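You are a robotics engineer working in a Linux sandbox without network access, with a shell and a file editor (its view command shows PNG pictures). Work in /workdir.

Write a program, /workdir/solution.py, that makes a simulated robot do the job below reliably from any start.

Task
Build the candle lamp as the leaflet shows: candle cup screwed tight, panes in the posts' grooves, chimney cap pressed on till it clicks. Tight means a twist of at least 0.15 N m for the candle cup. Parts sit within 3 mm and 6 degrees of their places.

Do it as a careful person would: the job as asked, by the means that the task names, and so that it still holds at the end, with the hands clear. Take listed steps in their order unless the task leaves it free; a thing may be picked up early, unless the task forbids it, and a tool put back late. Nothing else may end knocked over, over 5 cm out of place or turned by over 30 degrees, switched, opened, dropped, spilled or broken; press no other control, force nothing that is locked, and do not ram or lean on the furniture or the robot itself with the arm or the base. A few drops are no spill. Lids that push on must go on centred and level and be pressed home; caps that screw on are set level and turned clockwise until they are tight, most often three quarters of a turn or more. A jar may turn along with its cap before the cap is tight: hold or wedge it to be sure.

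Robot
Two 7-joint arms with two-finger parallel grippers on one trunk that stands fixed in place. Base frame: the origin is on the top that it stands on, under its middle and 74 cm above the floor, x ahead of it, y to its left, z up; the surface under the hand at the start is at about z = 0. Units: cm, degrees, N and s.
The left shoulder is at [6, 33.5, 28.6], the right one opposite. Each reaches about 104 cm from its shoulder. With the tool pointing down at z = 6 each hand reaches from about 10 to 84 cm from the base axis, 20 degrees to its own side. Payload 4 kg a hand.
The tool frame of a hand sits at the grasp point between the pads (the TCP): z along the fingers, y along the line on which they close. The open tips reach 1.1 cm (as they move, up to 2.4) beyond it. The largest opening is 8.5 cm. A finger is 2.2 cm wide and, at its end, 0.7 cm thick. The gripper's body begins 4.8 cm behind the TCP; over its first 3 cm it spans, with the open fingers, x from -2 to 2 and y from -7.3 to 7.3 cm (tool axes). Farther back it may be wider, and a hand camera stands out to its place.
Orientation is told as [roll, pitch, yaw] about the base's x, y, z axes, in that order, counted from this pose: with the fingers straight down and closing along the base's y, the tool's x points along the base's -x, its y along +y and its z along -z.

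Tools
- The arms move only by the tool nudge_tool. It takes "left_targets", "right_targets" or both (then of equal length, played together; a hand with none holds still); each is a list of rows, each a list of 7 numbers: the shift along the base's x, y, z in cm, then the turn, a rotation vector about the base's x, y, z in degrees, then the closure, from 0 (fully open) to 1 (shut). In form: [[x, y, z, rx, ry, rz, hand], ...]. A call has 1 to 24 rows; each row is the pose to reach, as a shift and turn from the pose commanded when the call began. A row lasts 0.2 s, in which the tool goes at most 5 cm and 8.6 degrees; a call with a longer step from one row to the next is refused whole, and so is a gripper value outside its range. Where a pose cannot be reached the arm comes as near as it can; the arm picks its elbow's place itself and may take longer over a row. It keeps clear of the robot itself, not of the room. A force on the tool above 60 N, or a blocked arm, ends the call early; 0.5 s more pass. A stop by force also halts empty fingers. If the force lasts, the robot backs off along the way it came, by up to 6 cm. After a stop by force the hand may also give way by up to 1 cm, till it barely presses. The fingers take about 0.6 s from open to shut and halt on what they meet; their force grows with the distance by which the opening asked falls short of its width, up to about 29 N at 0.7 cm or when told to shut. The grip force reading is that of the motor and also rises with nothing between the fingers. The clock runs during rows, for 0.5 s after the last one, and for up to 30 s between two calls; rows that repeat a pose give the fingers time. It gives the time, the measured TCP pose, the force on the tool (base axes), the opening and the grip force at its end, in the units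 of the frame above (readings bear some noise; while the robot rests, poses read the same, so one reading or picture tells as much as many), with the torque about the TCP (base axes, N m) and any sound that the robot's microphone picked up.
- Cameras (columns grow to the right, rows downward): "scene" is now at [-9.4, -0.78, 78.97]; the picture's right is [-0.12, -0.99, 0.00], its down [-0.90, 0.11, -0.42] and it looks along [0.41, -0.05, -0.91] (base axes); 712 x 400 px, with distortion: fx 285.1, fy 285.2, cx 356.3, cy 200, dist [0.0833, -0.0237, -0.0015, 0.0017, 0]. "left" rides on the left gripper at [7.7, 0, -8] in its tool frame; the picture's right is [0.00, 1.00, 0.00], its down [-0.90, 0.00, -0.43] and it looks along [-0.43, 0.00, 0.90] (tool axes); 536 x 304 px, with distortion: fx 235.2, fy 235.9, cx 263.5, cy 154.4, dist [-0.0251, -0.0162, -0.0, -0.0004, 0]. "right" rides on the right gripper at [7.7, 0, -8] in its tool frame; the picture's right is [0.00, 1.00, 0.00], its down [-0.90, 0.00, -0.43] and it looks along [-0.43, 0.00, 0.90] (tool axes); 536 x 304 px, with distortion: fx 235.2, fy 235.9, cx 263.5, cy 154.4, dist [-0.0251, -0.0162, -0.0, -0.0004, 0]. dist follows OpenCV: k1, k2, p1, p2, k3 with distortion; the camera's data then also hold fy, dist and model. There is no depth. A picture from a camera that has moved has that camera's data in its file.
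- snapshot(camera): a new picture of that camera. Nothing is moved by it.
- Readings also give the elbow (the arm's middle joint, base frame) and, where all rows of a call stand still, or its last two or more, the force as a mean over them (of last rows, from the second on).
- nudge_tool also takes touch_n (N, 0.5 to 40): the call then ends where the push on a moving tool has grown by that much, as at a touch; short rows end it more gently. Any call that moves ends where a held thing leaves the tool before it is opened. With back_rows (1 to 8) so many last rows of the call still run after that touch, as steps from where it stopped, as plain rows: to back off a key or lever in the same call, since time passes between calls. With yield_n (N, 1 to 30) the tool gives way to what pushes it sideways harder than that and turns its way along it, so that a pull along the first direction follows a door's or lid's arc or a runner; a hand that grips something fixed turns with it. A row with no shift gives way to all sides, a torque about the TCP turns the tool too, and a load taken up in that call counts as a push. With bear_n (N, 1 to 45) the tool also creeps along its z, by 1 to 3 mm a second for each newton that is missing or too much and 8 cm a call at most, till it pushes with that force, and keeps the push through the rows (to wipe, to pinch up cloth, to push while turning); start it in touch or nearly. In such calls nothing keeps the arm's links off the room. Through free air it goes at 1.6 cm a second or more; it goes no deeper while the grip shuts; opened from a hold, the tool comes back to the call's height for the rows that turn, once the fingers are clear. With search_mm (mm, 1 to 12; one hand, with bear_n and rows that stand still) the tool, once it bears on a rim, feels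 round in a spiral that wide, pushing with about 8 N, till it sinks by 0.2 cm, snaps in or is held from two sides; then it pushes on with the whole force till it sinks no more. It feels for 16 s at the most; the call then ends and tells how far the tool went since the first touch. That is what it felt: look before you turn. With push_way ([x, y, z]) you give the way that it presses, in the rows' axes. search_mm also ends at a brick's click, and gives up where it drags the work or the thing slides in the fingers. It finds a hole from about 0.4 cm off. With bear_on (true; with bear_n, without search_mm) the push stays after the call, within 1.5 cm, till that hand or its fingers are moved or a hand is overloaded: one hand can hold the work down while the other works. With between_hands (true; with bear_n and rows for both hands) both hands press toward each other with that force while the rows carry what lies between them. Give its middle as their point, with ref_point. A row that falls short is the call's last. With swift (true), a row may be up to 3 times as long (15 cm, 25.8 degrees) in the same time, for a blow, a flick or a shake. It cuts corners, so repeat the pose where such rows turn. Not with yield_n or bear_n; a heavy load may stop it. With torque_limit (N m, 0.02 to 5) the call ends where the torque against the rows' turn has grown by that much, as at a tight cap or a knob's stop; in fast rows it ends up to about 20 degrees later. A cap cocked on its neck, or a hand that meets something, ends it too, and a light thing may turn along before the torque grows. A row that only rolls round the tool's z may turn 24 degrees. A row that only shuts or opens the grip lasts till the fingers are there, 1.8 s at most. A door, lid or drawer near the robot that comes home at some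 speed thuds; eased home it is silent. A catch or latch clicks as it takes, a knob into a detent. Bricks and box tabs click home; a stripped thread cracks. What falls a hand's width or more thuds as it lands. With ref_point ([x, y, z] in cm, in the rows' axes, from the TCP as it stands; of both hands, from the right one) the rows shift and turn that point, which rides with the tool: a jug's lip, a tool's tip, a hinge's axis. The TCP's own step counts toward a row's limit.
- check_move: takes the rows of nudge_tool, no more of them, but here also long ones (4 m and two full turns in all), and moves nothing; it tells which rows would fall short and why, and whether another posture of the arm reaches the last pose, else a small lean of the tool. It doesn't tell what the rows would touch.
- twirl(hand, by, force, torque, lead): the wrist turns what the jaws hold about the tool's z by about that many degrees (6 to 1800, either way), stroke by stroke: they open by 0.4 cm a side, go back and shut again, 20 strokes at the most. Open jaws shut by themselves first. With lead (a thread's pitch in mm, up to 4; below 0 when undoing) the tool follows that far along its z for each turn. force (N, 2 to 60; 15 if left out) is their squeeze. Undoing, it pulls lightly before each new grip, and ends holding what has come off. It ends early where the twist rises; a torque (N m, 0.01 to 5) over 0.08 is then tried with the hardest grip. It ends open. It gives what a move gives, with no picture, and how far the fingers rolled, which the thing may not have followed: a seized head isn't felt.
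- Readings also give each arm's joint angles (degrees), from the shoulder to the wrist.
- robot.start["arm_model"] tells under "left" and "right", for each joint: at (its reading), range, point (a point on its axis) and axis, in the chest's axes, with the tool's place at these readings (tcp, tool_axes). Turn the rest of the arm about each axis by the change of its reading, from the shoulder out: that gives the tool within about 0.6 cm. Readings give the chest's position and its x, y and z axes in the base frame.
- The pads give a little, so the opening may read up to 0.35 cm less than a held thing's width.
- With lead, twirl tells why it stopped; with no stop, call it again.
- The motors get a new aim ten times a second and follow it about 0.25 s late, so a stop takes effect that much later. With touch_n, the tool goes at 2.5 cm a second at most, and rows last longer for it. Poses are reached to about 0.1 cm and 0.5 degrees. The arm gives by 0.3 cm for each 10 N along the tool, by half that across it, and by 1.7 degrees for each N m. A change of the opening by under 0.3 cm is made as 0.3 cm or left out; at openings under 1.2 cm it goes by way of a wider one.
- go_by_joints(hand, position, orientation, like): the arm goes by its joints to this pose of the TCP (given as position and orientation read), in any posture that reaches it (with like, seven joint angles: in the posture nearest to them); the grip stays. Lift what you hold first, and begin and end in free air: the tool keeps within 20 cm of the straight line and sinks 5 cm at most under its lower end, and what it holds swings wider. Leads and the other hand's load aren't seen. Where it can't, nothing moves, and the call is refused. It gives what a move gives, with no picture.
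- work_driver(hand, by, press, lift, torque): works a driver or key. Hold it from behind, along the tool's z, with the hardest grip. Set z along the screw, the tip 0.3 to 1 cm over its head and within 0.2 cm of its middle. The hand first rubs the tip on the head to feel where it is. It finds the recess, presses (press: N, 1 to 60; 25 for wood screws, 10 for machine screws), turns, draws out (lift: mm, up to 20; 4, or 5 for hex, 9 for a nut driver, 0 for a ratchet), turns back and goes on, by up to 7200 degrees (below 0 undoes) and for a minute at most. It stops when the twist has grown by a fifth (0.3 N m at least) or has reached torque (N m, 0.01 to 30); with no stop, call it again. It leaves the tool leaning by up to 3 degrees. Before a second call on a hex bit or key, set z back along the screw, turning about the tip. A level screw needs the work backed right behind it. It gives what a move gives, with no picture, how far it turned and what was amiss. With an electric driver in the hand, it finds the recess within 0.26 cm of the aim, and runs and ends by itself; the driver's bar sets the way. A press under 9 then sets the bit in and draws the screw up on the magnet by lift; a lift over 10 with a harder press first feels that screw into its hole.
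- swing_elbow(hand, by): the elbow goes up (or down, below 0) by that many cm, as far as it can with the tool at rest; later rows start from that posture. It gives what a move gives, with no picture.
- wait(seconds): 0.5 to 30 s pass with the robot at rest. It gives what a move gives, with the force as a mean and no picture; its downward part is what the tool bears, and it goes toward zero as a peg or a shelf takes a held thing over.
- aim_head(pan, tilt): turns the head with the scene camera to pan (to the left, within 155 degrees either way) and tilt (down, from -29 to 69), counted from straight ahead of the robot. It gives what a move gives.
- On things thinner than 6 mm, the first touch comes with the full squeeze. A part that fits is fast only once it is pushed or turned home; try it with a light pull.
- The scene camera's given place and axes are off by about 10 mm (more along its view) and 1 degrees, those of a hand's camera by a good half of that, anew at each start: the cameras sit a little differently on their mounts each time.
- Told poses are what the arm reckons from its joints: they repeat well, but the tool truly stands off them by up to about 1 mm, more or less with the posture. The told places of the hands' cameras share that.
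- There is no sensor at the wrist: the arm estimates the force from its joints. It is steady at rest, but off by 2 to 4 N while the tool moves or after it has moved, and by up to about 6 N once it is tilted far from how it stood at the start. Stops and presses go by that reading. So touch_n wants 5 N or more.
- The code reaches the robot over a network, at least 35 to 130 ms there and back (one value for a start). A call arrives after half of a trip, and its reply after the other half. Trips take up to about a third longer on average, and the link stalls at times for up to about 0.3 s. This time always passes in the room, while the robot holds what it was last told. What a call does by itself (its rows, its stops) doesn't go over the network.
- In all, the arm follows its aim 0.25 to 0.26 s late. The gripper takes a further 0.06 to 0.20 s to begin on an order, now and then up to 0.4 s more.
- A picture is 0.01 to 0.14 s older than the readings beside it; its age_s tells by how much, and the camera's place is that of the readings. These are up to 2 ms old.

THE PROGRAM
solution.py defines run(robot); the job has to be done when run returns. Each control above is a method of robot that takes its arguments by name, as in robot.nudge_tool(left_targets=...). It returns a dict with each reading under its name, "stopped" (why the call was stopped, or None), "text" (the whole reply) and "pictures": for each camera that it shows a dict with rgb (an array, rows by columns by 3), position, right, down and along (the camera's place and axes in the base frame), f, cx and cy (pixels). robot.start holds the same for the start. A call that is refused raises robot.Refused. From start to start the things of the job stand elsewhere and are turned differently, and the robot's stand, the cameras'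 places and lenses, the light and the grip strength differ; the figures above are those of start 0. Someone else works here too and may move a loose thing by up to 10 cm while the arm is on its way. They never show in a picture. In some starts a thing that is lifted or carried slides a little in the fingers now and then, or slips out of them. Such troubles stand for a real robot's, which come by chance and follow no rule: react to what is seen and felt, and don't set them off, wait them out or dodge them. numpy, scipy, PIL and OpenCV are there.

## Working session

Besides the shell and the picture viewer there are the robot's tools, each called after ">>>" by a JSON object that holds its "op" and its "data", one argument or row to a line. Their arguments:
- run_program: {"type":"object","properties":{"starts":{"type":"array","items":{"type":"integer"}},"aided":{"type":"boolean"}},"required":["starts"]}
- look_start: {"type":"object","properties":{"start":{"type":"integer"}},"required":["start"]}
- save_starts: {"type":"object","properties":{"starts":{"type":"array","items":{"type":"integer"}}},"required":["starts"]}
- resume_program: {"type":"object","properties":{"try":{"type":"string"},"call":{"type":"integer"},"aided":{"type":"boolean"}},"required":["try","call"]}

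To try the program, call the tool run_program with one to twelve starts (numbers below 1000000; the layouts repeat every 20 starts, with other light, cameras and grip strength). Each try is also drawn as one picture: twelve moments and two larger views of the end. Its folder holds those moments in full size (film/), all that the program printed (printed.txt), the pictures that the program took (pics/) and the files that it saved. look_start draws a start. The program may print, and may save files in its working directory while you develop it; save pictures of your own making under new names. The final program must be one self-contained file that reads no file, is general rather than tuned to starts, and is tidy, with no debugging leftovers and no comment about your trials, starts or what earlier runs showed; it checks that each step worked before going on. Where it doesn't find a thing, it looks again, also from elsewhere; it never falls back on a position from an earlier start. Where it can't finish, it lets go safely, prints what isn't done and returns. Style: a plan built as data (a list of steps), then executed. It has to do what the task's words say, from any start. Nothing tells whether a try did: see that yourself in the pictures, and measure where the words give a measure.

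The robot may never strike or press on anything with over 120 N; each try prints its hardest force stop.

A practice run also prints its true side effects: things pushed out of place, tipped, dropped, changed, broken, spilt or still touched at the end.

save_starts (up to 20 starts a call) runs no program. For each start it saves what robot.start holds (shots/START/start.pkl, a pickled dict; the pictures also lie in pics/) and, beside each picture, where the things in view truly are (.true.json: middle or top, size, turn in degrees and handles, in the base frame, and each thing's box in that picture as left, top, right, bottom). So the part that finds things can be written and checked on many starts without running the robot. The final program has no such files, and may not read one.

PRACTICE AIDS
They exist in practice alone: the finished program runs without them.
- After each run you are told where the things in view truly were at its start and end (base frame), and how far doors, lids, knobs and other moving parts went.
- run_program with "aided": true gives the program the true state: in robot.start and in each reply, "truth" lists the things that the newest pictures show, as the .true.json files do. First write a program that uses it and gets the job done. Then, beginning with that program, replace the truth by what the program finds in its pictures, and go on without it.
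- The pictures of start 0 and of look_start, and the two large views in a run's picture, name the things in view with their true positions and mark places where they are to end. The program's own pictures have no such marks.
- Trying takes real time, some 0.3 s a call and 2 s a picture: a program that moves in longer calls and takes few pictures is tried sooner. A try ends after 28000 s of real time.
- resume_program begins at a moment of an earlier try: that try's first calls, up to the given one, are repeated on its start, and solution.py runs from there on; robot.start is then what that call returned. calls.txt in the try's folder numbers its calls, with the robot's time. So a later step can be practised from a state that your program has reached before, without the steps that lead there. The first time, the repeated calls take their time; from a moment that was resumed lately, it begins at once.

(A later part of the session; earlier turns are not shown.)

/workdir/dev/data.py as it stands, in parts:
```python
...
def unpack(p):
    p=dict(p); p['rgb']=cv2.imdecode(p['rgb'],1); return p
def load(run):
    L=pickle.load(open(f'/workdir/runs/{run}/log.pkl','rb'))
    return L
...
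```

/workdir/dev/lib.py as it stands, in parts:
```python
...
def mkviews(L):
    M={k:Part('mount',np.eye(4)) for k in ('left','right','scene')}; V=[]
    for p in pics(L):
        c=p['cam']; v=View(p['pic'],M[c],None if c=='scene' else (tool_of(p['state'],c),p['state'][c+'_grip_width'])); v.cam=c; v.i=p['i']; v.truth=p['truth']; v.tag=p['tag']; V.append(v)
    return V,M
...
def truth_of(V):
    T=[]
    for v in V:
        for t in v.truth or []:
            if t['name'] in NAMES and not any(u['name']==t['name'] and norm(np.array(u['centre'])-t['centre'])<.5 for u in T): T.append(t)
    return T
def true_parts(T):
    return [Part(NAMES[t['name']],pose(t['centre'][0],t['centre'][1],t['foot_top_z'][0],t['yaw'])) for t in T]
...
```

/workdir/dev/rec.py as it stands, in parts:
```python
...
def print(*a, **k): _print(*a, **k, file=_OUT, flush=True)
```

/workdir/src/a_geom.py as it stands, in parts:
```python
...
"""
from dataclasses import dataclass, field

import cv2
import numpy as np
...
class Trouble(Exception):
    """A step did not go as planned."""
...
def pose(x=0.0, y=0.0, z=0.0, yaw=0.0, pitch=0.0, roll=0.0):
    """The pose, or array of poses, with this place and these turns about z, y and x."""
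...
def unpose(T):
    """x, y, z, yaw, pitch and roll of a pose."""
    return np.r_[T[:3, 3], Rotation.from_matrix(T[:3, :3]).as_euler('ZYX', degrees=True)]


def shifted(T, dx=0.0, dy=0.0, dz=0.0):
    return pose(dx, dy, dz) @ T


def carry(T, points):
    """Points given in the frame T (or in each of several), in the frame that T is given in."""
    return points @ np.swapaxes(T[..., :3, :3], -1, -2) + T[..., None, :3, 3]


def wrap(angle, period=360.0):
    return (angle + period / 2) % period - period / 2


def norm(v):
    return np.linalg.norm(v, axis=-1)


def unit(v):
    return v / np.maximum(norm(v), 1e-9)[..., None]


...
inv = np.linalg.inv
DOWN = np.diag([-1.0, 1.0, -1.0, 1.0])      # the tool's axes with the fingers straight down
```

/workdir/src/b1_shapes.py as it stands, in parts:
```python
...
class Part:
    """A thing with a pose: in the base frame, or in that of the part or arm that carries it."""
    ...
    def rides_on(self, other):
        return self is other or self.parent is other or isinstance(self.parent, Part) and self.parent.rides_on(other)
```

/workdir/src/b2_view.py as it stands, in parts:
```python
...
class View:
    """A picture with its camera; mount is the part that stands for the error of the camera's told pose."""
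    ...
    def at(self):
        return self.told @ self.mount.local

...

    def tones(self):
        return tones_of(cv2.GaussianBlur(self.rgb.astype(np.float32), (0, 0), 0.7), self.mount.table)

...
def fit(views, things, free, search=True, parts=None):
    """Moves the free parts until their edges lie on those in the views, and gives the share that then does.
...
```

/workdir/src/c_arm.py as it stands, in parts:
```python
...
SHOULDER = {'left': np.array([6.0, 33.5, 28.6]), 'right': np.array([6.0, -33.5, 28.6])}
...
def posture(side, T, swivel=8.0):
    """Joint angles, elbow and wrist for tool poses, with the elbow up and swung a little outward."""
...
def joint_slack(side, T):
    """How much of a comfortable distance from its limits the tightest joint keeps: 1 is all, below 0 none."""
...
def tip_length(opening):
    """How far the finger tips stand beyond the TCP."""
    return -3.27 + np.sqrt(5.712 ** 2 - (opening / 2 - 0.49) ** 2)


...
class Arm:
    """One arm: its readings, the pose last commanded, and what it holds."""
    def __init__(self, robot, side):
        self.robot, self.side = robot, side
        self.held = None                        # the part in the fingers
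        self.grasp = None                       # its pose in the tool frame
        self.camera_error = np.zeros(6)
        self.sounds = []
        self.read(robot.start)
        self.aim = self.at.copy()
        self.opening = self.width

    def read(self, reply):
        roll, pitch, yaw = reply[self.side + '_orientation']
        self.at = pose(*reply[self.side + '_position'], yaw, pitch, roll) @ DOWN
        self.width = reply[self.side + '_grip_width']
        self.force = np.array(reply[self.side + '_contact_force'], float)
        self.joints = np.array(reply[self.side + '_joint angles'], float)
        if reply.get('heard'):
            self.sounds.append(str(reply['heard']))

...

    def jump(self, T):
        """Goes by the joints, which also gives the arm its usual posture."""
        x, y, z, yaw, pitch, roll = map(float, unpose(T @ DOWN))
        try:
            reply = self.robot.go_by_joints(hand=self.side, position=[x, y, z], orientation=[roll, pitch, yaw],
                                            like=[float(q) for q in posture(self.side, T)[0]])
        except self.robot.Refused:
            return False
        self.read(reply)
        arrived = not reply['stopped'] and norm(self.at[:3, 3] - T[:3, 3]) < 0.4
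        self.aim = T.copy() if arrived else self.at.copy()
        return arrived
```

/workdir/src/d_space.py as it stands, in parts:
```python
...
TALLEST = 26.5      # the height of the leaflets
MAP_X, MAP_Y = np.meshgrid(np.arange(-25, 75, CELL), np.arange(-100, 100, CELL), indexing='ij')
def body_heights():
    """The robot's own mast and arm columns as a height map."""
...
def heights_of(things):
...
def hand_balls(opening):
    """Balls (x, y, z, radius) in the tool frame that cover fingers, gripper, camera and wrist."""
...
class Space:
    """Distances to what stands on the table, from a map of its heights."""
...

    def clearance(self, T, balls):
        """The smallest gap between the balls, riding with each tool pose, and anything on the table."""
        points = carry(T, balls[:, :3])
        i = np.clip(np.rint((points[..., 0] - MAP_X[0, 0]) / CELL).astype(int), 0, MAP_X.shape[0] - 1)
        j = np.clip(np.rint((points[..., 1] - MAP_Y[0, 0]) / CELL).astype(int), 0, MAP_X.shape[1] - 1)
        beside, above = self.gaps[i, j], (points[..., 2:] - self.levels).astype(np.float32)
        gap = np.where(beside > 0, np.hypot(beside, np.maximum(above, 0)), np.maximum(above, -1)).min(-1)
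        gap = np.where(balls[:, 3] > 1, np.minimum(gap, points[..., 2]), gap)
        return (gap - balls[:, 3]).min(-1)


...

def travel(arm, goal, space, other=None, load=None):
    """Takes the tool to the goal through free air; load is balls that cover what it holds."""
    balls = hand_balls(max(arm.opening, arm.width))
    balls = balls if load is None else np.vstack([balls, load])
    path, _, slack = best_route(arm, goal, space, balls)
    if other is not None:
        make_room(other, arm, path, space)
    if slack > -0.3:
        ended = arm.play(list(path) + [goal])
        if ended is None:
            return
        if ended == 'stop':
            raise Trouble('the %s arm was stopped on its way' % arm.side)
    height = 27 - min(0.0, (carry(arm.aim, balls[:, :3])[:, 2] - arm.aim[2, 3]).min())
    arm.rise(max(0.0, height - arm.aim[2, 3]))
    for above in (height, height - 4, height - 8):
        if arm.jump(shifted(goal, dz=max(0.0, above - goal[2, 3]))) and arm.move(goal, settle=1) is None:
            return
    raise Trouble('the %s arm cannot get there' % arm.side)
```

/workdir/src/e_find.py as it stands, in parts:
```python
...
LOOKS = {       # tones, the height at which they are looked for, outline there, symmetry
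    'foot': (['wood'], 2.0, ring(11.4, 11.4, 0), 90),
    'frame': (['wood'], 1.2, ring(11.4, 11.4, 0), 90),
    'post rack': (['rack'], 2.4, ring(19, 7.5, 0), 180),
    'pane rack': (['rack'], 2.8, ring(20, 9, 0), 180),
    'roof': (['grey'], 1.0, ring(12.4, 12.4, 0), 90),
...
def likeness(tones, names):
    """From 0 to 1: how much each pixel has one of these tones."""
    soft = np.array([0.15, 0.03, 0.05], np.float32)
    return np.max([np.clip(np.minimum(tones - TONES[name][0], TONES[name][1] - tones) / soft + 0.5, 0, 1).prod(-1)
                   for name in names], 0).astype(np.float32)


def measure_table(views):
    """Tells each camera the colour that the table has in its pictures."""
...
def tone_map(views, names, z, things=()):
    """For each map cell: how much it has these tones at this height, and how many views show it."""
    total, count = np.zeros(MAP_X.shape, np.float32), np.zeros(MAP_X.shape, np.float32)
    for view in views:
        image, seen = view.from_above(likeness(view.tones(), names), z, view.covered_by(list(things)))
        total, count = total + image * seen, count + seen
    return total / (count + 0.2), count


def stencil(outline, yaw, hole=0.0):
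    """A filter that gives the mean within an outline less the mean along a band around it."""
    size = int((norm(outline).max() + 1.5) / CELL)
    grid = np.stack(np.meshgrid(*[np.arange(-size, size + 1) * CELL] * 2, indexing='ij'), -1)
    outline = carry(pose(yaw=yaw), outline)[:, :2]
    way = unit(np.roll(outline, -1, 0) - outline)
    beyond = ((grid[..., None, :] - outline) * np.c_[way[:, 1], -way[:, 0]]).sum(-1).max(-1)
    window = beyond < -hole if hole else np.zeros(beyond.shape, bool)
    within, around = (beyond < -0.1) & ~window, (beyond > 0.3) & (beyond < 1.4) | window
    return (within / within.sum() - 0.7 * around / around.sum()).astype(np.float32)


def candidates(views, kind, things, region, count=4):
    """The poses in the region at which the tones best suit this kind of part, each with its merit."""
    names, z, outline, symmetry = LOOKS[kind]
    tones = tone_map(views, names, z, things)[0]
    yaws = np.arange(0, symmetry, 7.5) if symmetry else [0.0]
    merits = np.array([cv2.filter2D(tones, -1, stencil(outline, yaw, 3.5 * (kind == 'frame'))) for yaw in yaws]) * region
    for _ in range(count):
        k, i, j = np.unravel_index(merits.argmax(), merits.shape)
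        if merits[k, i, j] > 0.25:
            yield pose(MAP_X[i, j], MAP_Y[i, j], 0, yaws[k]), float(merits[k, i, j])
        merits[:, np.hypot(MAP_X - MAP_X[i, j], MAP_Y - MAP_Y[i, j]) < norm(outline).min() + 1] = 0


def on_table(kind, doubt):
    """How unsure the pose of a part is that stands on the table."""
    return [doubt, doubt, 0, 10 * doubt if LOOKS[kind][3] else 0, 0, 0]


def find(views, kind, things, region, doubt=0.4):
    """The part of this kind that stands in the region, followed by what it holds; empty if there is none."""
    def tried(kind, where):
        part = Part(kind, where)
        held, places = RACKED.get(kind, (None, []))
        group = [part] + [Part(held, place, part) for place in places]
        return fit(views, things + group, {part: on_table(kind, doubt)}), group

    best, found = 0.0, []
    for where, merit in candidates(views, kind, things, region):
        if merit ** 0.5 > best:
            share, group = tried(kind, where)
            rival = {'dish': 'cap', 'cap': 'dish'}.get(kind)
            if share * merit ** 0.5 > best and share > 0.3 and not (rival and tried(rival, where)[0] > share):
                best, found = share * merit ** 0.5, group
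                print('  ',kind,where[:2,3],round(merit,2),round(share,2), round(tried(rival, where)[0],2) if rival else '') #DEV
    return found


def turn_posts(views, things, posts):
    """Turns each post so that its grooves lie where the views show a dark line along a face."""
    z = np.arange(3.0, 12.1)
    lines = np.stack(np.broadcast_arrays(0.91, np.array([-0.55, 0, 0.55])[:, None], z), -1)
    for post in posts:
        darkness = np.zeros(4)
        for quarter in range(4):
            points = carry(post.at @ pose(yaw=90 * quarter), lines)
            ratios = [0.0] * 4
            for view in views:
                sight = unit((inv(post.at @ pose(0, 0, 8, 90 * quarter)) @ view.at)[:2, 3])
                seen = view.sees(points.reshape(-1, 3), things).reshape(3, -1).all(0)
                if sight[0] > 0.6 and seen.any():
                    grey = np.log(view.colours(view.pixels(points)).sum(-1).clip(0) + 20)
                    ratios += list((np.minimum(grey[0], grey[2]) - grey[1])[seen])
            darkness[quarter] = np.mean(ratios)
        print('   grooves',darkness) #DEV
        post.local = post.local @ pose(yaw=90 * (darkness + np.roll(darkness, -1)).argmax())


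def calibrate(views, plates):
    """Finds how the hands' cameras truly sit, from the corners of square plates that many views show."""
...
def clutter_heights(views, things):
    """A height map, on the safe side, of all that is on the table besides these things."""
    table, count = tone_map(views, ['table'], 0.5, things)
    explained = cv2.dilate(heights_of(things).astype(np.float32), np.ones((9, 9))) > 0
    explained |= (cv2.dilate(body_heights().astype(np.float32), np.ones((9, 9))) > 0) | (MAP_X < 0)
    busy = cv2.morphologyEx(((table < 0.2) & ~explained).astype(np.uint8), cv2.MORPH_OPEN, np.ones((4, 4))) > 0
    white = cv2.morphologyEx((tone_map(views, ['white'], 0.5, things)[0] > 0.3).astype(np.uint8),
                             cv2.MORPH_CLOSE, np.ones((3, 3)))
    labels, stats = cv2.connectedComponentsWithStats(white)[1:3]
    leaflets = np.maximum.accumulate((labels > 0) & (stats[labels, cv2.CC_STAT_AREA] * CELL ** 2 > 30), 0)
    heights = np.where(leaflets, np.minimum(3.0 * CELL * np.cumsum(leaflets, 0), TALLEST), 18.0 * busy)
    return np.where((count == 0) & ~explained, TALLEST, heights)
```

```bash
cd /workdir; python3 - <<'E'
s=open('src/e_find.py').read()
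a=s.index("    'wood':"); b=s.index("}\nLOOKS")
s=s[:a]+'''    'wood': ((-0.35, 0.085, 0.19), (0.8, 0.25, 0.45)),
    'rack': ((-1.3, 0.05, -0.1), (0.22, 0.8, 1.5)),
    'brass': ((-1.3, -0.2, 0.4), (1.3, 0.25, 1.3)),
    'gleam': ((0.5, -0.4, -0.1), (1.5, 0.12, 1.3)),
    'white': ((0.32, -0.3, -0.2), (1.5, 0.0, 0.12)),
    'grey': ((-1.1, -0.2, -0.35), (0.35, -0.035, 0.0)),
    'table': ((-1.1, -0.045, -0.1), (0.42, 0.055, 0.13)),
'''+s[b:]
s=s.replace('''def stencil(outline, yaw, hole=0.0):
    """A filter that gives the mean within an outline less the mean along a band around it."""''','''def stencil(outline, yaw, middle):
    """A filter that gives the mean within an outline less that around it; its middle has a weight of its own."""''')
s=s.replace('''    window = beyond < -hole if hole else np.zeros(beyond.shape, bool)
    within, around = (beyond < -0.1) & ~window, (beyond > 0.3) & (beyond < 1.4) | window
    return (within / within.sum() - 0.7 * around / around.sum()).astype(np.float32)
''','''    within = np.where(beyond < -3.3, middle, 1.0) * (beyond < -0.1)
    around = (beyond > 0.3) & (beyond < 1.4)
    return (within / within.clip(0).sum() - 0.7 * around / around.sum()).astype(np.float32)
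''')
s=s.replace('''    merits = np.array([cv2.filter2D(tones, -1, stencil(outline, yaw, 3.5 * (kind == 'frame'))) for yaw in yaws]) * region
''','''    middle = {'foot': 5.0, 'frame': -3.0}.get(kind, 1.0)
    merits = np.array([cv2.filter2D(tones, -1, stencil(outline, yaw, middle)) for yaw in yaws]) * region
''')
s=s.replace("ratios = [0.0] * 4","ratios = [0.1] * 4")
open('src/e_find.py','w').write(s)
E
cd dev; (python3 p10.py v 0 1 2 3 4 5 > /tmp/a.txt; cp /tmp/z.png /tmp/z1.png) & (sleep 3; python3 p10.py v 6 7 10 11 13 19 > /tmp/b.txt); wait; grep -hv "grooves\|cal change\|^$" /tmp/a.txt /tmp/b.txt | awk '/^  /{printf "%s;", $0; next}{print}' | sed 's/  */ /g' | cut -c1-420; grep -h grooves /tmp/a.txt /tmp/b.txt | awk '{printf "%s", $0} NR%4==0{print ""}' | sed 's/grooves//g; s/  */ /g'
```

```text
 foot [31. -8.5] 0.79 0.96 ;scene foot [-0.94 0.5 ]
 post rack [28.5 4.5] 0.76 0.54 ; pane rack [ 32.5 -25. ] 0.72 0.45 ; roof [38.5 17.5] 0.86 0.52 ; candle [44. -5.5] 0.93 0.61 ; cap [12. 3.5] 0.79 0.72 0.52; dish [44.5 4. ] 0.86 0.62 0.58; cup [ 16.5 -11. ] 0.67 0.75 ;0 foot0.10 dish0.11 candle0.07 post0.10 post0.10 post0.05 post0.03/-2 pane0.19 pane0.06 pane0.27 pane0.16 frame0.06 roof0.11 cup0.06 cap0.14 t16
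 foot [29.5 0. ] 0.78 0.98 ;scene foot [ 0.21 -0.72]
 post rack [26. 14.5] 0.78 0.52 ; pane rack [ 31.5 -11. ] 0.72 0.48 ; roof [40. 27.5] 0.87 0.54 ; candle [42.5 1.5] 0.95 0.67 ; cap [13. -0.5] 0.83 0.76 0.49; dish [43. 9.] 0.86 0.62 0.59; cup [45. -9.5] 0.56 0.8 ;1 foot0.02 dish0.04 candle0.04 post0.02 post0.07/-2 post0.04/-2 post0.06 pane0.17 pane0.07 pane0.23 pane0.17 frame0.11 roof0.07 cup0.06 cap0.06 t17
 foot [30.5 2.5] 0.79 0.98 ;scene foot [-0.93 -0.18]
 post rack [28.5 14. ] 0.81 0.47 ; pane rack [ 37. -11.] 0.72 0.36 ; roof [39.5 27.5] 0.83 0.44 ; candle [45. 0.5] 0.91 0.65 ; cap [26.5 27. ] 0.81 0.55 0.53; cap [13. 0.5] 0.81 0.66 0.44; cup [6.5 9.5] 0.7 0.62 ;2 foot0.13 dish MISSING candle0.15 post0.10 post0.11 post0.10 post0.10 pane0.18 pane0.09 pane0.15 pane0.22 frame0.06 roof0.15 cup0.10 cap0.13 t16
 foot [ 29. -10.] 0.78 0.93 ;scene foot [-0.13 -2.14]
 post rack [28. 3.5] 0.81 0.57 ; pane rack [ 31. -22.5] 0.71 0.5 ; roof [49. 17.5] 0.85 0.63 ; candle [14.5 7.5] 0.97 0.49 ; cap [ 2. -15.] 0.8 0.78 0.56; dish [41.5 -8. ] 0.86 0.69 0.63; cup [ 14.5 -13. ] 0.61 0.8 ;3 foot0.11 dish0.07 candle0.22 post0.12 post0.07 post0.11 post0.05 pane0.25 pane0.17 pane0.30 pane0.23 frame0.13 roof0.16 cup0.13 cap0.08 t15
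 foot [25.5 -2. ] 0.79 0.79 ;scene foot [-1.01 0.93]
 post rack [29.5 10.5] 0.78 0.5 ; pane rack [ 33.5 -20. ] 0.74 0.42 ; roof [38.5 23. ] 0.86 0.51 ; candle [43.5 -6. ] 0.95 0.63 ; cap [15. 1.] 0.83 0.72 0.46; dish [18. 20.5] 0.86 0.68 0.63; cup [44.5 11. ] 0.61 0.64 ;4 foot0.01 dish0.04 candle0.04 post0.07 post0.05 post0.04 post0.09 pane0.26 pane0.05 pane0.25 pane0.26 frame0.04 roof0.03 cup0.05 cap0.01 t15
 foot [35. 11.5] 0.78 0.71 ;scene foot [3.14 0.42]
 post rack [28.5 24.5] 0.81 0.48 ; pane rack [34. -1.5] 0.7 0.42 ; roof [37.5 37.5] 0.82 0.48 ; candle [18. 7.] 0.96 0.47 ; cap [18.5 16. ] 0.83 0.71 0.45; dish [22. 35.5] 0.72 0.58 0.48; cup [ 38.5 -13.5] 0.53 0.58 ;5 foot0.04 dish0.07 candle0.07 post0.10 post0.09 post0.08 post0.08 pane0.13 pane0.04 pane0.13 pane0.18 frame0.04 roof0.12 cup0.03 cap0.03 t14
 foot [ 6. -13.5] 0.76 0.86 ;scene foot [-1.5 -0.01]
 post rack [28.5 4.5] 0.79 0.54 ; pane rack [ 32.5 -21. ] 0.72 0.47 ; roof [40. 18.] 0.87 0.58 ; candle [42. 8.] 0.75 0.58 ; cap [20. -7.] 0.84 0.77 0.47; dish [44. -1.] 0.87 0.69 0.59; cup [35.5 -5.5] 0.7 0.8 ;6 foot0.11 dish0.11 candle0.10 post0.08 post0.07 post0.08 post0.08 pane0.15 pane0.01 pane0.15 pane0.17 frame0.10 roof0.14 cup0.06 cap0.07 t15
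 foot [26. -9.5] 0.79 0.8 ;scene foot [ 0.1 -0.01]
 post rack [28.5 4. ] 0.79 0.54 ; pane rack [ 32.5 -24.5] 0.74 0.47 ; roof [39.5 17. ] 0.88 0.57 ; candle [12. 7.] 0.96 0.48 ; cap [27. 17.] 0.79 0.69 0.45; dish [39. -9.5] 0.93 0.61 0.54; cup [15. -4.] 0.68 0.76 ;7 foot0.07 dish0.07 candle0.16 post0.06 post0.07 post0.05 post0.01 pane0.24 pane0.04 pane0.28 pane0.22 frame0.09 roof0.08 cup0.03 cap0.13 t15
 foot [ 28.5 -34. ] 0.76 0.88 ;scene foot [-1.1 2.62]
 post rack [ 21. -24.5] 0.8 0.51 ; pane rack [ 31.5 -51. ] 0.68 0.5 ; roof [ 38.5 -12. ] 0.89 0.57 ; candle [ 54. -11.5] 0.71 0.44 ; cap [ 25.5 -62.5] 0.81 0.76 0.47; dish [ 41. -30.] 0.84 0.64 0.5; cup [ 43.5 -37. ] 0.57 0.76 ;10 foot0.11 dish0.08 candle0.10 post0.05/-2 post0.05 post0.06 post0.03 pane0.29 pane0.09 pane0.28 pane0.30 frame0.14 roof0.04 cup0.19 cap0.16 t14
 foot [ 38. -40.] 0.74 0.85 ;scene foot [ 2.04 -1.14]
 post rack [ 33. -26.5] 0.8 0.43 ; pane rack [ 32. -51.5] 0.71 0.41 ; roof [ 38. -14.] 0.89 0.46 ; candle [ 27. -65.5] 0.97 0.45 ; cap [ 15. -36.5] 0.83 0.55 0.37; dish [ 23.5 -39.5] 0.89 0.57 0.48; cup [ 13.5 -24. ] 0.78 0.59 ;11 foot0.04 dish0.14 candle0.06 post0.10/-3 post0.19 post0.12/-2 post0.14 pane0.30 pane0.08 pane0.27 pane0.27 frame0.10 roof0.16 cup0.09 cap0.14 t14
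 foot [ 35.5 -36.5] 0.77 0.95 ;scene foot [0.36 0.88]
 post rack [ 26.5 -25.5] 0.82 0.51 ; pane rack [ 31.5 -52.5] 0.71 0.5 ; roof [ 39.5 -12.5] 0.85 0.6 ; candle [ 37.5 -62.5] 0.95 0.6 ; cap [ 14. -43.5] 0.86 0.74 0.49; dish [ 41.5 -24. ] 0.85 0.64 0.54; cup [ 28. -15.] 0.83 0.7 ;13 foot0.05 dish0.07 candle0.06 post0.02 post0.06 post0.02/-2 post0.10 pane0.19 pane0.03 pane0.18 pane0.18 frame0.06 roof0.03 cup0.06 cap0.06 t14
 foot [26.5 40.5] 0.77 0.82 ;scene foot [-2.82 -0.53]
 post rack [30.5 55.5] 0.79 0.49 ; pane rack [31.5 29. ] 0.72 0.42 ; roof [38.5 68. ] 0.85 0.57 ; candle [44. 36.] 0.88 0.62 ; cap [10.5 42.5] 0.8 0.73 0.42; dish [45. 55.] 0.84 0.58 0.48; cup [40.5 44.5] 0.61 0.68 ;19 foot0.09 dish0.15 candle0.09 post0.11 post0.13 post0.11 post0.10 pane0.21 pane0.04 pane0.24 pane0.21 frame0.09 roof0.18 cup0.06 cap0.06 t14
 [-0.03 0.67 0.1 -0.01] [ 0.04 -0.06 0.1 0.42] [ 0.02 0.12 0.69 -0.02] [ 0.1 0.17 0.66 -0.05]
 [-0.02 0.85 0.1 -0.04] [-0.04 0. 0.1 0.59] [-0. 0.45 0.48 -0.03] [ 0.02 0.65 0.53 -0.09]
 [-0. 0.34 0.1 -0.01] [-0.01 0.02 0.43 0.4 ] [ 0.01 0.76 0.62 -0.01] [-0.04 0.27 0.5 -0.02]
 [-0.02 0.62 0.1 -0.02] [-0.04 0.08 0.1 0.43] [-0. 0.36 0.75 -0.02] [ 0.01 0.12 0.81 -0.06]
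 [ 0. 0.52 0.1 -0.01] [0.04 0.03 0.19 0.25] [-0.01 0.1 0.43 -0.02] [ 0.1 0.25 0.5 -0.03]
 [-0.01 0.35 0.1 -0.01] [-0. -0.01 0.1 0.29] [-0.11 0.28 0.62 -0.02] [ 0.04 0.24 0.32 -0.03]
 [-0.01 0.45 0.1 -0.04] [-0.03 0.06 0.1 0.56] [ 0.02 0.42 0.75 -0.03] [ 0.02 0.14 0.85 -0.04]
 [-0.02 0.44 0.1 -0.03] [-0.02 0.1 0.27 0.39] [ 0.01 0.1 0.57 -0.02] [ 0.02 0.18 0.63 -0.03]
 [-0.02 0.44 0.1 -0.04] [-0.04 0.1 0.02 0.34] [-0.01 0.31 0.33 -0.02] [ 0.02 0.08 0.18 -0.03]
 [-0.01 0.13 0.28 -0.02] [0.05 0.02 0.33 0.28] [ 0.01 0.21 0.19 -0.02] [ 0.1 0.32 0.53 -0.04]
 [-0.02 0.43 0.1 -0.01] [-0.05 -0.01 0.07 0.15] [ 0.02 0.25 0.44 -0.01] [ 0.01 0.25 0.43 -0.01]
 [ 0.02 0.21 0.29 -0.02] [0. 0.03 0.22 0.12] [ 0.01 0.04 0.33 -0.02] [ 0.01 0.24 0.26 -0.02]
```

View /tmp/z.png

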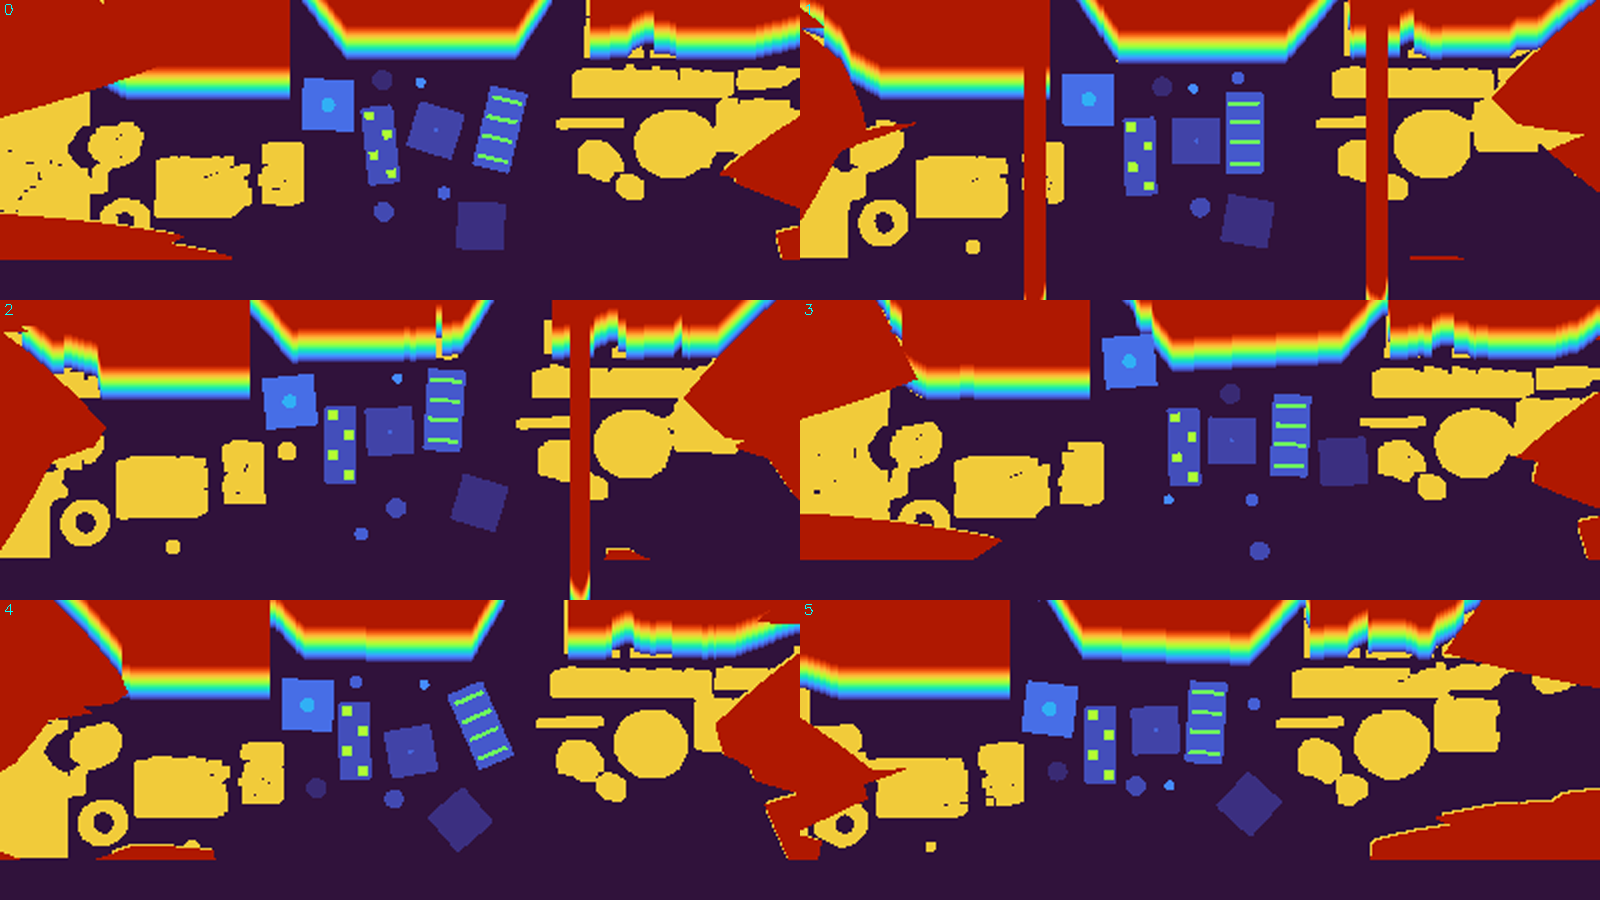

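```bash
cd /workdir; python3 - <<'E'
s=open('src/e_find.py').read()
s=s.replace('''            rival = {'dish': 'cap', 'cap': 'dish'}.get(kind)
            if share * merit ** 0.5 > best and share > 0.3 and not (rival and tried(rival, where)[0] > share):
                best, found = share * merit ** 0.5, group
                print('  ',kind,where[:2,3],round(merit,2),round(share,2), round(tried(rival, where)[0],2) if rival else '') #DEV
''','''            rival, lead = {'dish': ('cap', -0.1), 'cap': ('dish', 0.1)}.get(kind, (None, 0))
            if share * merit ** 0.5 > max(best, 0.25) and not (rival and share < tried(rival, where)[0] + lead):
                best, found = share * merit ** 0.5, group
                print('  found',kind,where[:2,3],round(merit,2),round(share,2)) #DEV
''')
s=s.replace('''    white = cv2.morphologyEx((tone_map(views, ['white'], 0.5, things)[0] > 0.3).astype(np.uint8),
                             cv2.MORPH_CLOSE, np.ones((3, 3)))
    labels, stats = cv2.connectedComponentsWithStats(white)[1:3]
''','''    white = busy & (MAP_X > 25) & (tone_map(views, ['white'], 0.5, things)[0] > 0.3)
    labels, stats = cv2.connectedComponentsWithStats(white.astype(np.uint8))[1:3]
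''')
s=s.replace("likeness(view.tones(), names)","likeness(view.tones, names)")
open('src/e_find.py','w').write(s)
s=open('src/b2_view.py').read()
s=s.replace("    def tones(self):","    @cached_property\n    def tones(self):")
open('src/b2_view.py','w').write(s)
s=open('src/a_geom.py').read()
s=s.replace("from dataclasses import dataclass, field\n","from dataclasses import dataclass\nfrom functools import cached_property\n")
open('src/a_geom.py','w').write(s)

s=open('src/c_arm.py').read()
s=s.replace('''        self.held = None                        # the part in the fingers
        self.grasp = None                       # its pose in the tool frame
        self.camera_error = np.zeros(6)
''','''        self.mount = Part('mount', np.eye(4))   # how its camera's true pose differs from the told one
        self.held = None                        # the part in the fingers
''')
s=s.replace('''        self.joints = np.array(reply[self.side + '_joint angles'], float)
''','''        self.joints = np.array(reply[self.side + '_joint angles'], float)
        self.elbow = np.array(reply[self.side + '_elbow'], float)
''')
s=s.replace('''    def jump(self, T):''','''    def raise_elbow(self):
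        """Turning the hand swings the elbow aside; this puts it back up."""
        sunk = posture(self.side, self.aim)[1][2] - self.elbow[2]
        if sunk > 2.5:
            self.read(self.robot.swing_elbow(hand=self.side, by=float(sunk)))

    def look(self):
        picture = self.robot.snapshot(camera=self.side)['pictures'][self.side]
        return View(picture, self.mount, (self.at, self.width))

    def jump(self, T):''')
open('src/c_arm.py','w').write(s)

s=open('src/d_space.py').read()
s=s.replace('''    def clearance(self, T, balls):
        """The smallest gap between the balls, riding with each tool pose, and anything on the table."""''','''    def clearance(self, T, balls, table=True):
        """The smallest gap between the balls, riding with each tool pose, and the table or anything on it."""''')
s=s.replace("gap = np.where(balls[:, 3] > 1, np.minimum(gap, points[..., 2]), gap)","gap = np.where(table | (balls[:, 3] > 1), np.minimum(gap, points[..., 2]), gap)")
s=s.replace('''def travel(arm, goal, space, other=None, load=None):
    """Takes the tool to the goal through free air; load is balls that cover what it holds."""
    balls = hand_balls(max(arm.opening, arm.width))
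    balls = balls if load is None else np.vstack([balls, load])
''','''def travel(arm, goal, space, other=None):
    """Takes the tool, and what it holds, to the goal through free air."""
    balls = hand_balls(max(arm.opening, arm.width))
    if arm.held:
        shape = arm.held.shape
        points = np.vstack([shape.edges[::5, :3]] + [corners[::1 + len(corners) // 16] for corners in shape.corners])
        balls = np.vstack([balls, np.c_[carry(inv(arm.at) @ arm.held.at, points), np.full(len(points), 0.1)]])
''')
s=s.replace('''        if ended is None:
            return
''','''        if ended is None:
            return arm.raise_elbow()
''')
open('src/d_space.py','w').write(s)
E
cat > src/f_bench.py <<'E'


# ---------------------------------------------------------------- what is known of the table

SURVEY_HEIGHT = 31.5
ROSETTE = [(0, 0, -110), (0, 0, 0), (0, 0, 110)]        # ahead, to the arm's own side, roll of the hand
AROUND = [(-11, 13, 100), (-8, 30, 0), (12, 24, -100), (14, 4, -20)]
FARTHER = [(18, 14, 110), (-20, 2, 0), (-22, 20, -90), (4, 36, 90), (20, 30, 0), (0, 14, -110)]


class Bench:
    """The arms, the parts as last seen, and the heights of everything else."""

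    def __init__(self, robot):
        self.robot = robot
        self.arms = [Arm(robot, side) for side in SHOULDER]
        self.things = []
        self.clutter = np.full(MAP_X.shape, TALLEST)
        self.middle = np.array([29.0, 0.0])

    def all_of(self, kind):
        return [thing for thing in self.things if thing.kind == kind]

    @property
    def foot(self):
        return self.all_of('foot')[0]

    def space(self, without=()):
        standing = [thing for thing in self.things
                    if thing not in without and not any(thing.rides_on(arm) for arm in self.arms)]
        return Space(np.max([self.clutter, body_heights(), heights_of(standing)], 0))

    def go(self, arm, goal):
        travel(arm, goal, self.space(), next(other for other in self.arms if other is not arm))

    def tour(self, arm, middle, spots):
        """Pictures from high above, taken at these spots around a point."""
        outward, shoulder, views = 1 if arm.side == 'left' else -1, SHOULDER[arm.side][:2], []
        for ahead, aside, roll in spots:
            way = middle + [ahead, outward * aside] - shoulder
            if norm(way) < 72 or (ahead, aside) == (0, 0):
                x, y = shoulder + unit(way) * np.clip(norm(way), 20, 58)
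                bearing = np.degrees(np.arctan2(way[1], way[0]))
                arm.opening = arm.opening if arm.held else 0.0
                self.go(arm, pose(min(x, 50), y, SURVEY_HEIGHT, bearing + 180 + outward * roll) @ DOWN)
                views.append(arm.look())
        return views

    def region(self):
        return (MAP_X > -2) & (MAP_X < 60) & (np.abs(MAP_Y - self.middle[1]) < 48)

    def find_kit(self):
        """Takes the foot, as the head sees it, for the middle of the kit; failing that, the point between the hands."""
        view = View(self.robot.start['pictures']['scene'], Part('mount', np.eye(4)))
        measure_table([view])
        feet = find([view], 'foot', [], (MAP_X > 0) & (MAP_X < 56), 1.0)
        self.middle[1] = feet[0].at[1, 3] if feet else np.mean([arm.at[1, 3] for arm in self.arms])

    def survey(self):
        """Finds every part, how the cameras sit, and what else is in the way."""
        self.find_kit()
        views = []
        for spots in (ROSETTE + AROUND, FARTHER):
            for arm in self.arms:
                views += self.tour(arm, self.middle, spots)
            self.take_stock(views)
            missing = [kind for kind in LOOKS if not self.all_of(kind)]
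            if not missing:
                self.clutter = clutter_heights(views, self.things)
                return
        raise Trouble('cannot find the ' + ', '.join(missing))

    def take_stock(self, views):
        measure_table(views)
        things = []
        for kind in ('foot', 'frame'):
            things += [Part(kind, where) for where, _ in candidates(views, kind, things, self.region(), 1)]
        calibrate(views, things)
        cameras = {arm.mount: [0.6] * 6 for arm in self.arms}
        fit(views, things, cameras | {plate: on_table(plate.kind, 0.3) for plate in things}, search=False)
        things = []
        for kind in LOOKS:
            things += find(views, kind, things, self.region())
        self.things = things
        turn_posts(views, things, self.all_of('post'))
        for part in self.all_of('post'):
            fit(views, things, {part: [0.05, 0.05, 0, 1, 0, 0]}, search=False)
        firm = [thing for thing in things if thing.kind in ('foot', 'frame', 'post rack')]
        fit(views, things, cameras | {thing: on_table(thing.kind, 0.3) for thing in firm}, search=False)
        for part in self.all_of('pane'):
            fit(views, things, {part: [0.06, 0.05, 0, 0.5, 0, 1.5]}, search=False)

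    def find_again(self, part):
        """Looks for a part that is not where it was: around its old place first, then all over the kit."""
        print('  looking again for',part.kind) #DEV
        group = [thing for thing in self.things if thing.rides_on(part)]
        others = [thing for thing in self.things if thing not in group]
        old = part.at[:2, 3]
        nearer = sorted(self.arms, key=lambda arm: abs(norm(old - SHOULDER[arm.side][:2]) - 40) + 100 * bool(arm.held))
        views = []
        for arm, middle, spots in [(nearer[0], old, ROSETTE)] + [(arm, self.middle, ROSETTE + AROUND)
                                                                 for arm in nearer if not arm.held]:
            views += self.tour(arm, middle, spots)
            if relocate(views, part, others, group, self.region()):
                return
        raise Trouble('cannot find the %s again' % part.kind)
E
python3 - <<'E'
s=open('/workdir/src/e_find.py').read()
a=s.index("def find("); b=s.index("def turn_posts")
s=s[:a]+'''def relocate(views, part, others, group, region, doubt=0.4):
    """Puts the part, with the group that it carries, where the views show it standing. False if they do not."""
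    best, found, old = 0.25, None, part.local
    symmetry = LOOKS[part.kind][3]
    rival, lead = {'dish': ('cap', -0.1), 'cap': ('dish', 0.1)}.get(part.kind, (None, 0))
    for where, merit in candidates(views, part.kind, others, region):
        if merit ** 0.5 < best:
            break
        turned = wrap(unpose(where)[3] - unpose(old)[3], symmetry or 360)
        part.local = pose(*where[:3, 3], unpose(old)[3] + turned)
        share = fit(views, others + group, {part: on_table(part.kind, doubt)})
        if share * merit ** 0.5 > best:
            double = Part(rival, where)
            if not rival or share > fit(views, others + [double], {double: on_table(rival, doubt)}) + lead:
                best, found = share * merit ** 0.5, part.local
                print('  found',part.kind,found[:2,3],round(merit,2),round(share,2)) #DEV
    part.local = old if found is None else found
    return found is not None


def find(views, kind, things, region, doubt=0.4):
    """The part of this kind that stands in the region, followed by what it holds; empty if there is none."""
    part = Part(kind, np.eye(4))
    held, places = RACKED.get(kind, (None, []))
    group = [part] + [Part(held, place, part) for place in places]
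    return group if relocate(views, part, things, group, region, doubt) else []


'''+s[b:]
open('/workdir/src/e_find.py','w').write(s)
E
cat > src/g_choose.py <<'E'


# ---------------------------------------------------------------- choosing arm and grasp

@dataclass
class Handling:
    """How one kind of part is gripped and put in."""
    width: float            # across the fingers
    height: float           # of the pinch above the part's bottom
    depth: float            # from the pinch to the finger tips
    spots: list             # x, y and yaw of the pinch on the part
    turns: list             # the turns about its seat in which the part fits
    entry: float            # how far above its seat it can first be blocked
    peek: tuple             # from there, the tool's step aside and up for a look at the seat
    room: float = 2.4       # by how much the fingers open wider than the part


ANY = list(range(0, 360, 20))
QUARTERS = [0, 90, 180, 270]
ROUND = [(0, 0, yaw) for yaw in ANY]
BARS = [(x, y, yaw + back) for x, y, yaw in [(0, 4.15, 0), (0, -4.15, 0), (4.15, 0, 90), (-4.15, 0, 90)]
        for back in (0, 180)]
HANDLING = {
    'dish': Handling(4.4, 0.85, 0.7, ROUND, ANY, 1.3, (0, 3)),
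    'cup': Handling(2.7, 2.3, 1.0, ROUND, ANY, 0.8, (0, 3)),
    'candle': Handling(2.0, 3.9, 1.4, ROUND, ANY, 1.3, (0, 2)),
    'post': Handling(1.8, 10.8, 1.9, [(0, 0, yaw) for yaw in QUARTERS], [0], 1.1, (0, 1)),
    'pane': Handling(0.3, 10.2, 1.4, [(0, 0, 0), (0, 0, 180)], [0, 180], 12.6, (0, 0.6), 2.2),
    'frame': Handling(3.1, 0.85, 0.7, BARS, QUARTERS, 1.1, (-10, 2), 1.8),
    'roof': Handling(3.0, 5.7, 1.2, ROUND, QUARTERS, 0.8, (12, 1.5)),
    'cap': Handling(4.38, 1.25, 0.9, ROUND, ANY, 1.0, (0, 4)),
}
LEANS = [0, -8, 8, -16, 16, -24, 24, -32, 32, -40]
BACK = pose(z=-8)           # from a grasp to the pose from which the part is looked at


def grasps(kind, lean):
    """The tool's poses in the part's frame; the finger tips stay clear of what the part stands on."""
    how, slant = HANDLING[kind], np.radians(abs(lean))
    edge = min(0.6, abs(lean) / 40) if how.height < 2 else 0.0
    depth = min(how.depth, (how.height - 0.15 - (1.1 - edge) * np.sin(slant)) / np.cos(slant))
    x, y, yaw = np.array(how.spots, float).T
    return pose(x, y, how.height, yaw, lean) @ DOWN @ pose(np.sign(lean) * edge, 0, depth - tip_length(how.width))


def peek_pose(kind, seat, tool):
    """Where the tool looks at the seat from; it steps aside if the part would hide the seat."""
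    aside, up = HANDLING[kind].peek
    toward_part = np.sign((inv(tool) @ seat)[..., 1, 3] + 0.5)
    return shifted(tool @ pose(y=abs(aside) * toward_part), dz=HANDLING[kind].entry + up)


def strain(arm, space, opening, poses):
    """How bad it is for the arm to be in all of these poses, one after the other."""
    poses = np.array(poses)
    slack = joint_slack(arm.side, poses).min(0)
    gap = space.clearance(poses, hand_balls(opening), table=False).min(0)
    return (1 - slack) + 30 * (slack < 0) + 1.5 * (1.5 - gap).clip(0) + 10 * (0.2 - gap).clip(0)


def strokes(arm, space, tool, centre):
    """The longest range of turns about the upright through centre that the tool can make, from high to low."""
    turns = np.arange(-360, 361, 10)
    poses = pose(*centre, 0, turns) @ pose(*-centre) @ tool
    rolls = posture(arm.side, poses)[0][:, 6]
    good = (joint_slack(arm.side, poses) > 0.15) & (space.clearance(poses, hand_balls(3.8), table=False) > 0.8)
    good[1:] &= np.abs(np.diff(rolls)) < 90
    runs = np.split(turns, np.flatnonzero(~good))
    longest = max(runs, key=len)[1:]
    return (longest[-1], longest[0]) if len(longest) else (0, 0)


@dataclass
class Choice:
    cost: float
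    arm: Arm = None
    grasp: np.ndarray = None        # the tool in the part's frame
    turn: np.ndarray = None         # the part in its seat's frame


def choose(bench, part, seat, space):
    """The arm, grasp and turn with which the part is best taken from where it is to this seat."""
    how, best = HANDLING[part.kind], Choice(np.inf)
    turns = pose(yaw=np.array(how.turns, float))
    for lean in LEANS:
        if abs(lean) / 10 > best.cost:
            break
        tools = grasps(part.kind, lean)
        picks, puts = part.at @ tools, seat @ turns[:, None] @ tools
        for arm in bench.arms:
            cost = abs(lean) / 10 + strain(arm, space, how.width + how.room, [picks, picks @ BACK, shifted(picks, dz=4)])
            cost = cost + strain(arm, space, how.width + 1.2,
                                 [puts, puts @ BACK, peek_pose(part.kind, seat, puts), shifted(puts, dz=how.entry + 1)])
            turn, grasp = np.unravel_index(cost.argmin(), cost.shape)
            if cost.min() < best.cost:
                best = Choice(cost.min(), arm, tools[grasp], turns[turn])
    return best
E
cat > dev/q1.py <<'E'
from lib import *
class FakeRobot:
    def __init__(s,start): s.start=start
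def offline_bench(s):
    L=load(f'017_start{s}'); st=dict(L[0]['reply']); st['pictures']={k:unpack(p) for k,p in st['pictures'].items()}
    b=Bench(FakeRobot(st)); b.find_kit(); V,M=mkviews(L); H=[v for v in V if v.cam!='scene' and v.i>0]
    for v in H: v.mount=b.arms[v.cam=='right'].mount
    b.take_stock(H); b.clutter=clutter_heights(H,b.things)
    return b,H,true_parts(truth_of(V))
if __name__=='__main__':
    import io,contextlib
    for s in map(int,sys.argv[1:]):
        with contextlib.redirect_stdout(io.StringIO()): b,H,TP=offline_bench(s)
        ix={id(t):i for i,t in enumerate(b.things)}
        pickle.dump(dict(things=[(t.kind,t.local,ix.get(id(t.parent))) for t in b.things],clutter=b.clutter),open(f'/tmp/bench{s}.pkl','wb'))
        o=''
        for q in TP:
            C=[p for p in b.things if p.kind==q.kind]
            if not C: o+=f' {q.kind} MISSING'; continue
            p=min(C,key=lambda p:norm((p.at-q.at)[:2,3])); d=(inv(q.at)@p.at)[:2,3]
            o+=f' {q.kind}'+(f'{d[0]:.2f}' if q.kind=='pane' else f'{norm(d):.2f}')
        print(s,o,flush=True)
E
cd dev; python3 q1.py 0 1 2 3 4 5 & python3 q1.py 6 7 10 11 13 19; wait
```

```text
6  foot0.11 dish0.12 candle0.12 post0.08 post0.08 post0.08 post0.10 pane0.02 pane0.00 pane0.07 pane-0.04 frame0.09 roof0.15 cup0.07 cap0.07
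0  foot0.10 dish0.13 candle0.10 post0.11 post0.11 post0.05 post0.06 pane0.03 pane0.01 pane-0.01 pane-0.08 frame0.08 roof0.11 cup0.07 cap0.15
1  foot0.03 dish0.07 candle0.05 post0.03 post0.07 post0.04 post0.06 pane0.05 pane0.04 pane0.04 pane-0.03 frame0.10 roof0.05 cup0.06 cap0.05
7  foot0.07 dish0.08 candle0.16 post0.06 post0.07 post0.05 post0.02 pane0.06 pane0.04 pane0.09 pane-0.02 frame0.09 roof0.09 cup0.03 cap0.14
10  foot0.10 dish0.09 candle0.42 post0.06 post0.05 post0.06 post0.01 pane-0.05 pane-0.04 pane-0.06 pane-0.09 frame0.14 roof0.04 cup0.18 cap0.15
2  foot0.13 dish0.29 candle0.16 post0.10 post0.11 post0.10 post0.11 pane0.08 pane0.02 pane0.03 pane0.06 frame0.05 roof0.15 cup0.09 cap0.13
11  foot0.04 dish0.14 candle0.06 post0.10 post0.21 post0.13 post0.15 pane0.03 pane0.03 pane0.08 pane0.01 frame0.09 roof0.17 cup0.09 cap0.14
3  foot0.11 dish0.06 candle0.22 post0.12 post0.07 post0.11 post0.04 pane0.09 pane0.11 pane0.04 pane0.02 frame0.14 roof0.15 cup0.13 cap0.08
13  foot0.05 dish0.08 candle0.05 post0.02 post0.06 post0.02 post0.10 pane-0.01 pane-0.03 pane-0.05 pane-0.06 frame0.06 roof0.02 cup0.06 cap0.06
4  foot0.00 dish0.03 candle0.05 post0.07 post0.04 post0.04 post0.07 pane0.05 pane0.03 pane0.03 pane0.02 frame0.04 roof0.01 cup0.03 cap0.01
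19  foot0.08 dish0.15 candle0.10 post0.11 post0.13 post0.11 post0.11 pane0.06 pane0.04 pane0.06 pane0.07 frame0.10 roof0.18 cup0.06 cap0.08
5  foot0.04 dish0.07 candle0.07 post0.09 post0.09 post0.09 post0.08 pane-0.01 pane0.01 pane-0.02 pane0.06 frame0.05 roof0.12 cup0.05 cap0.03
```

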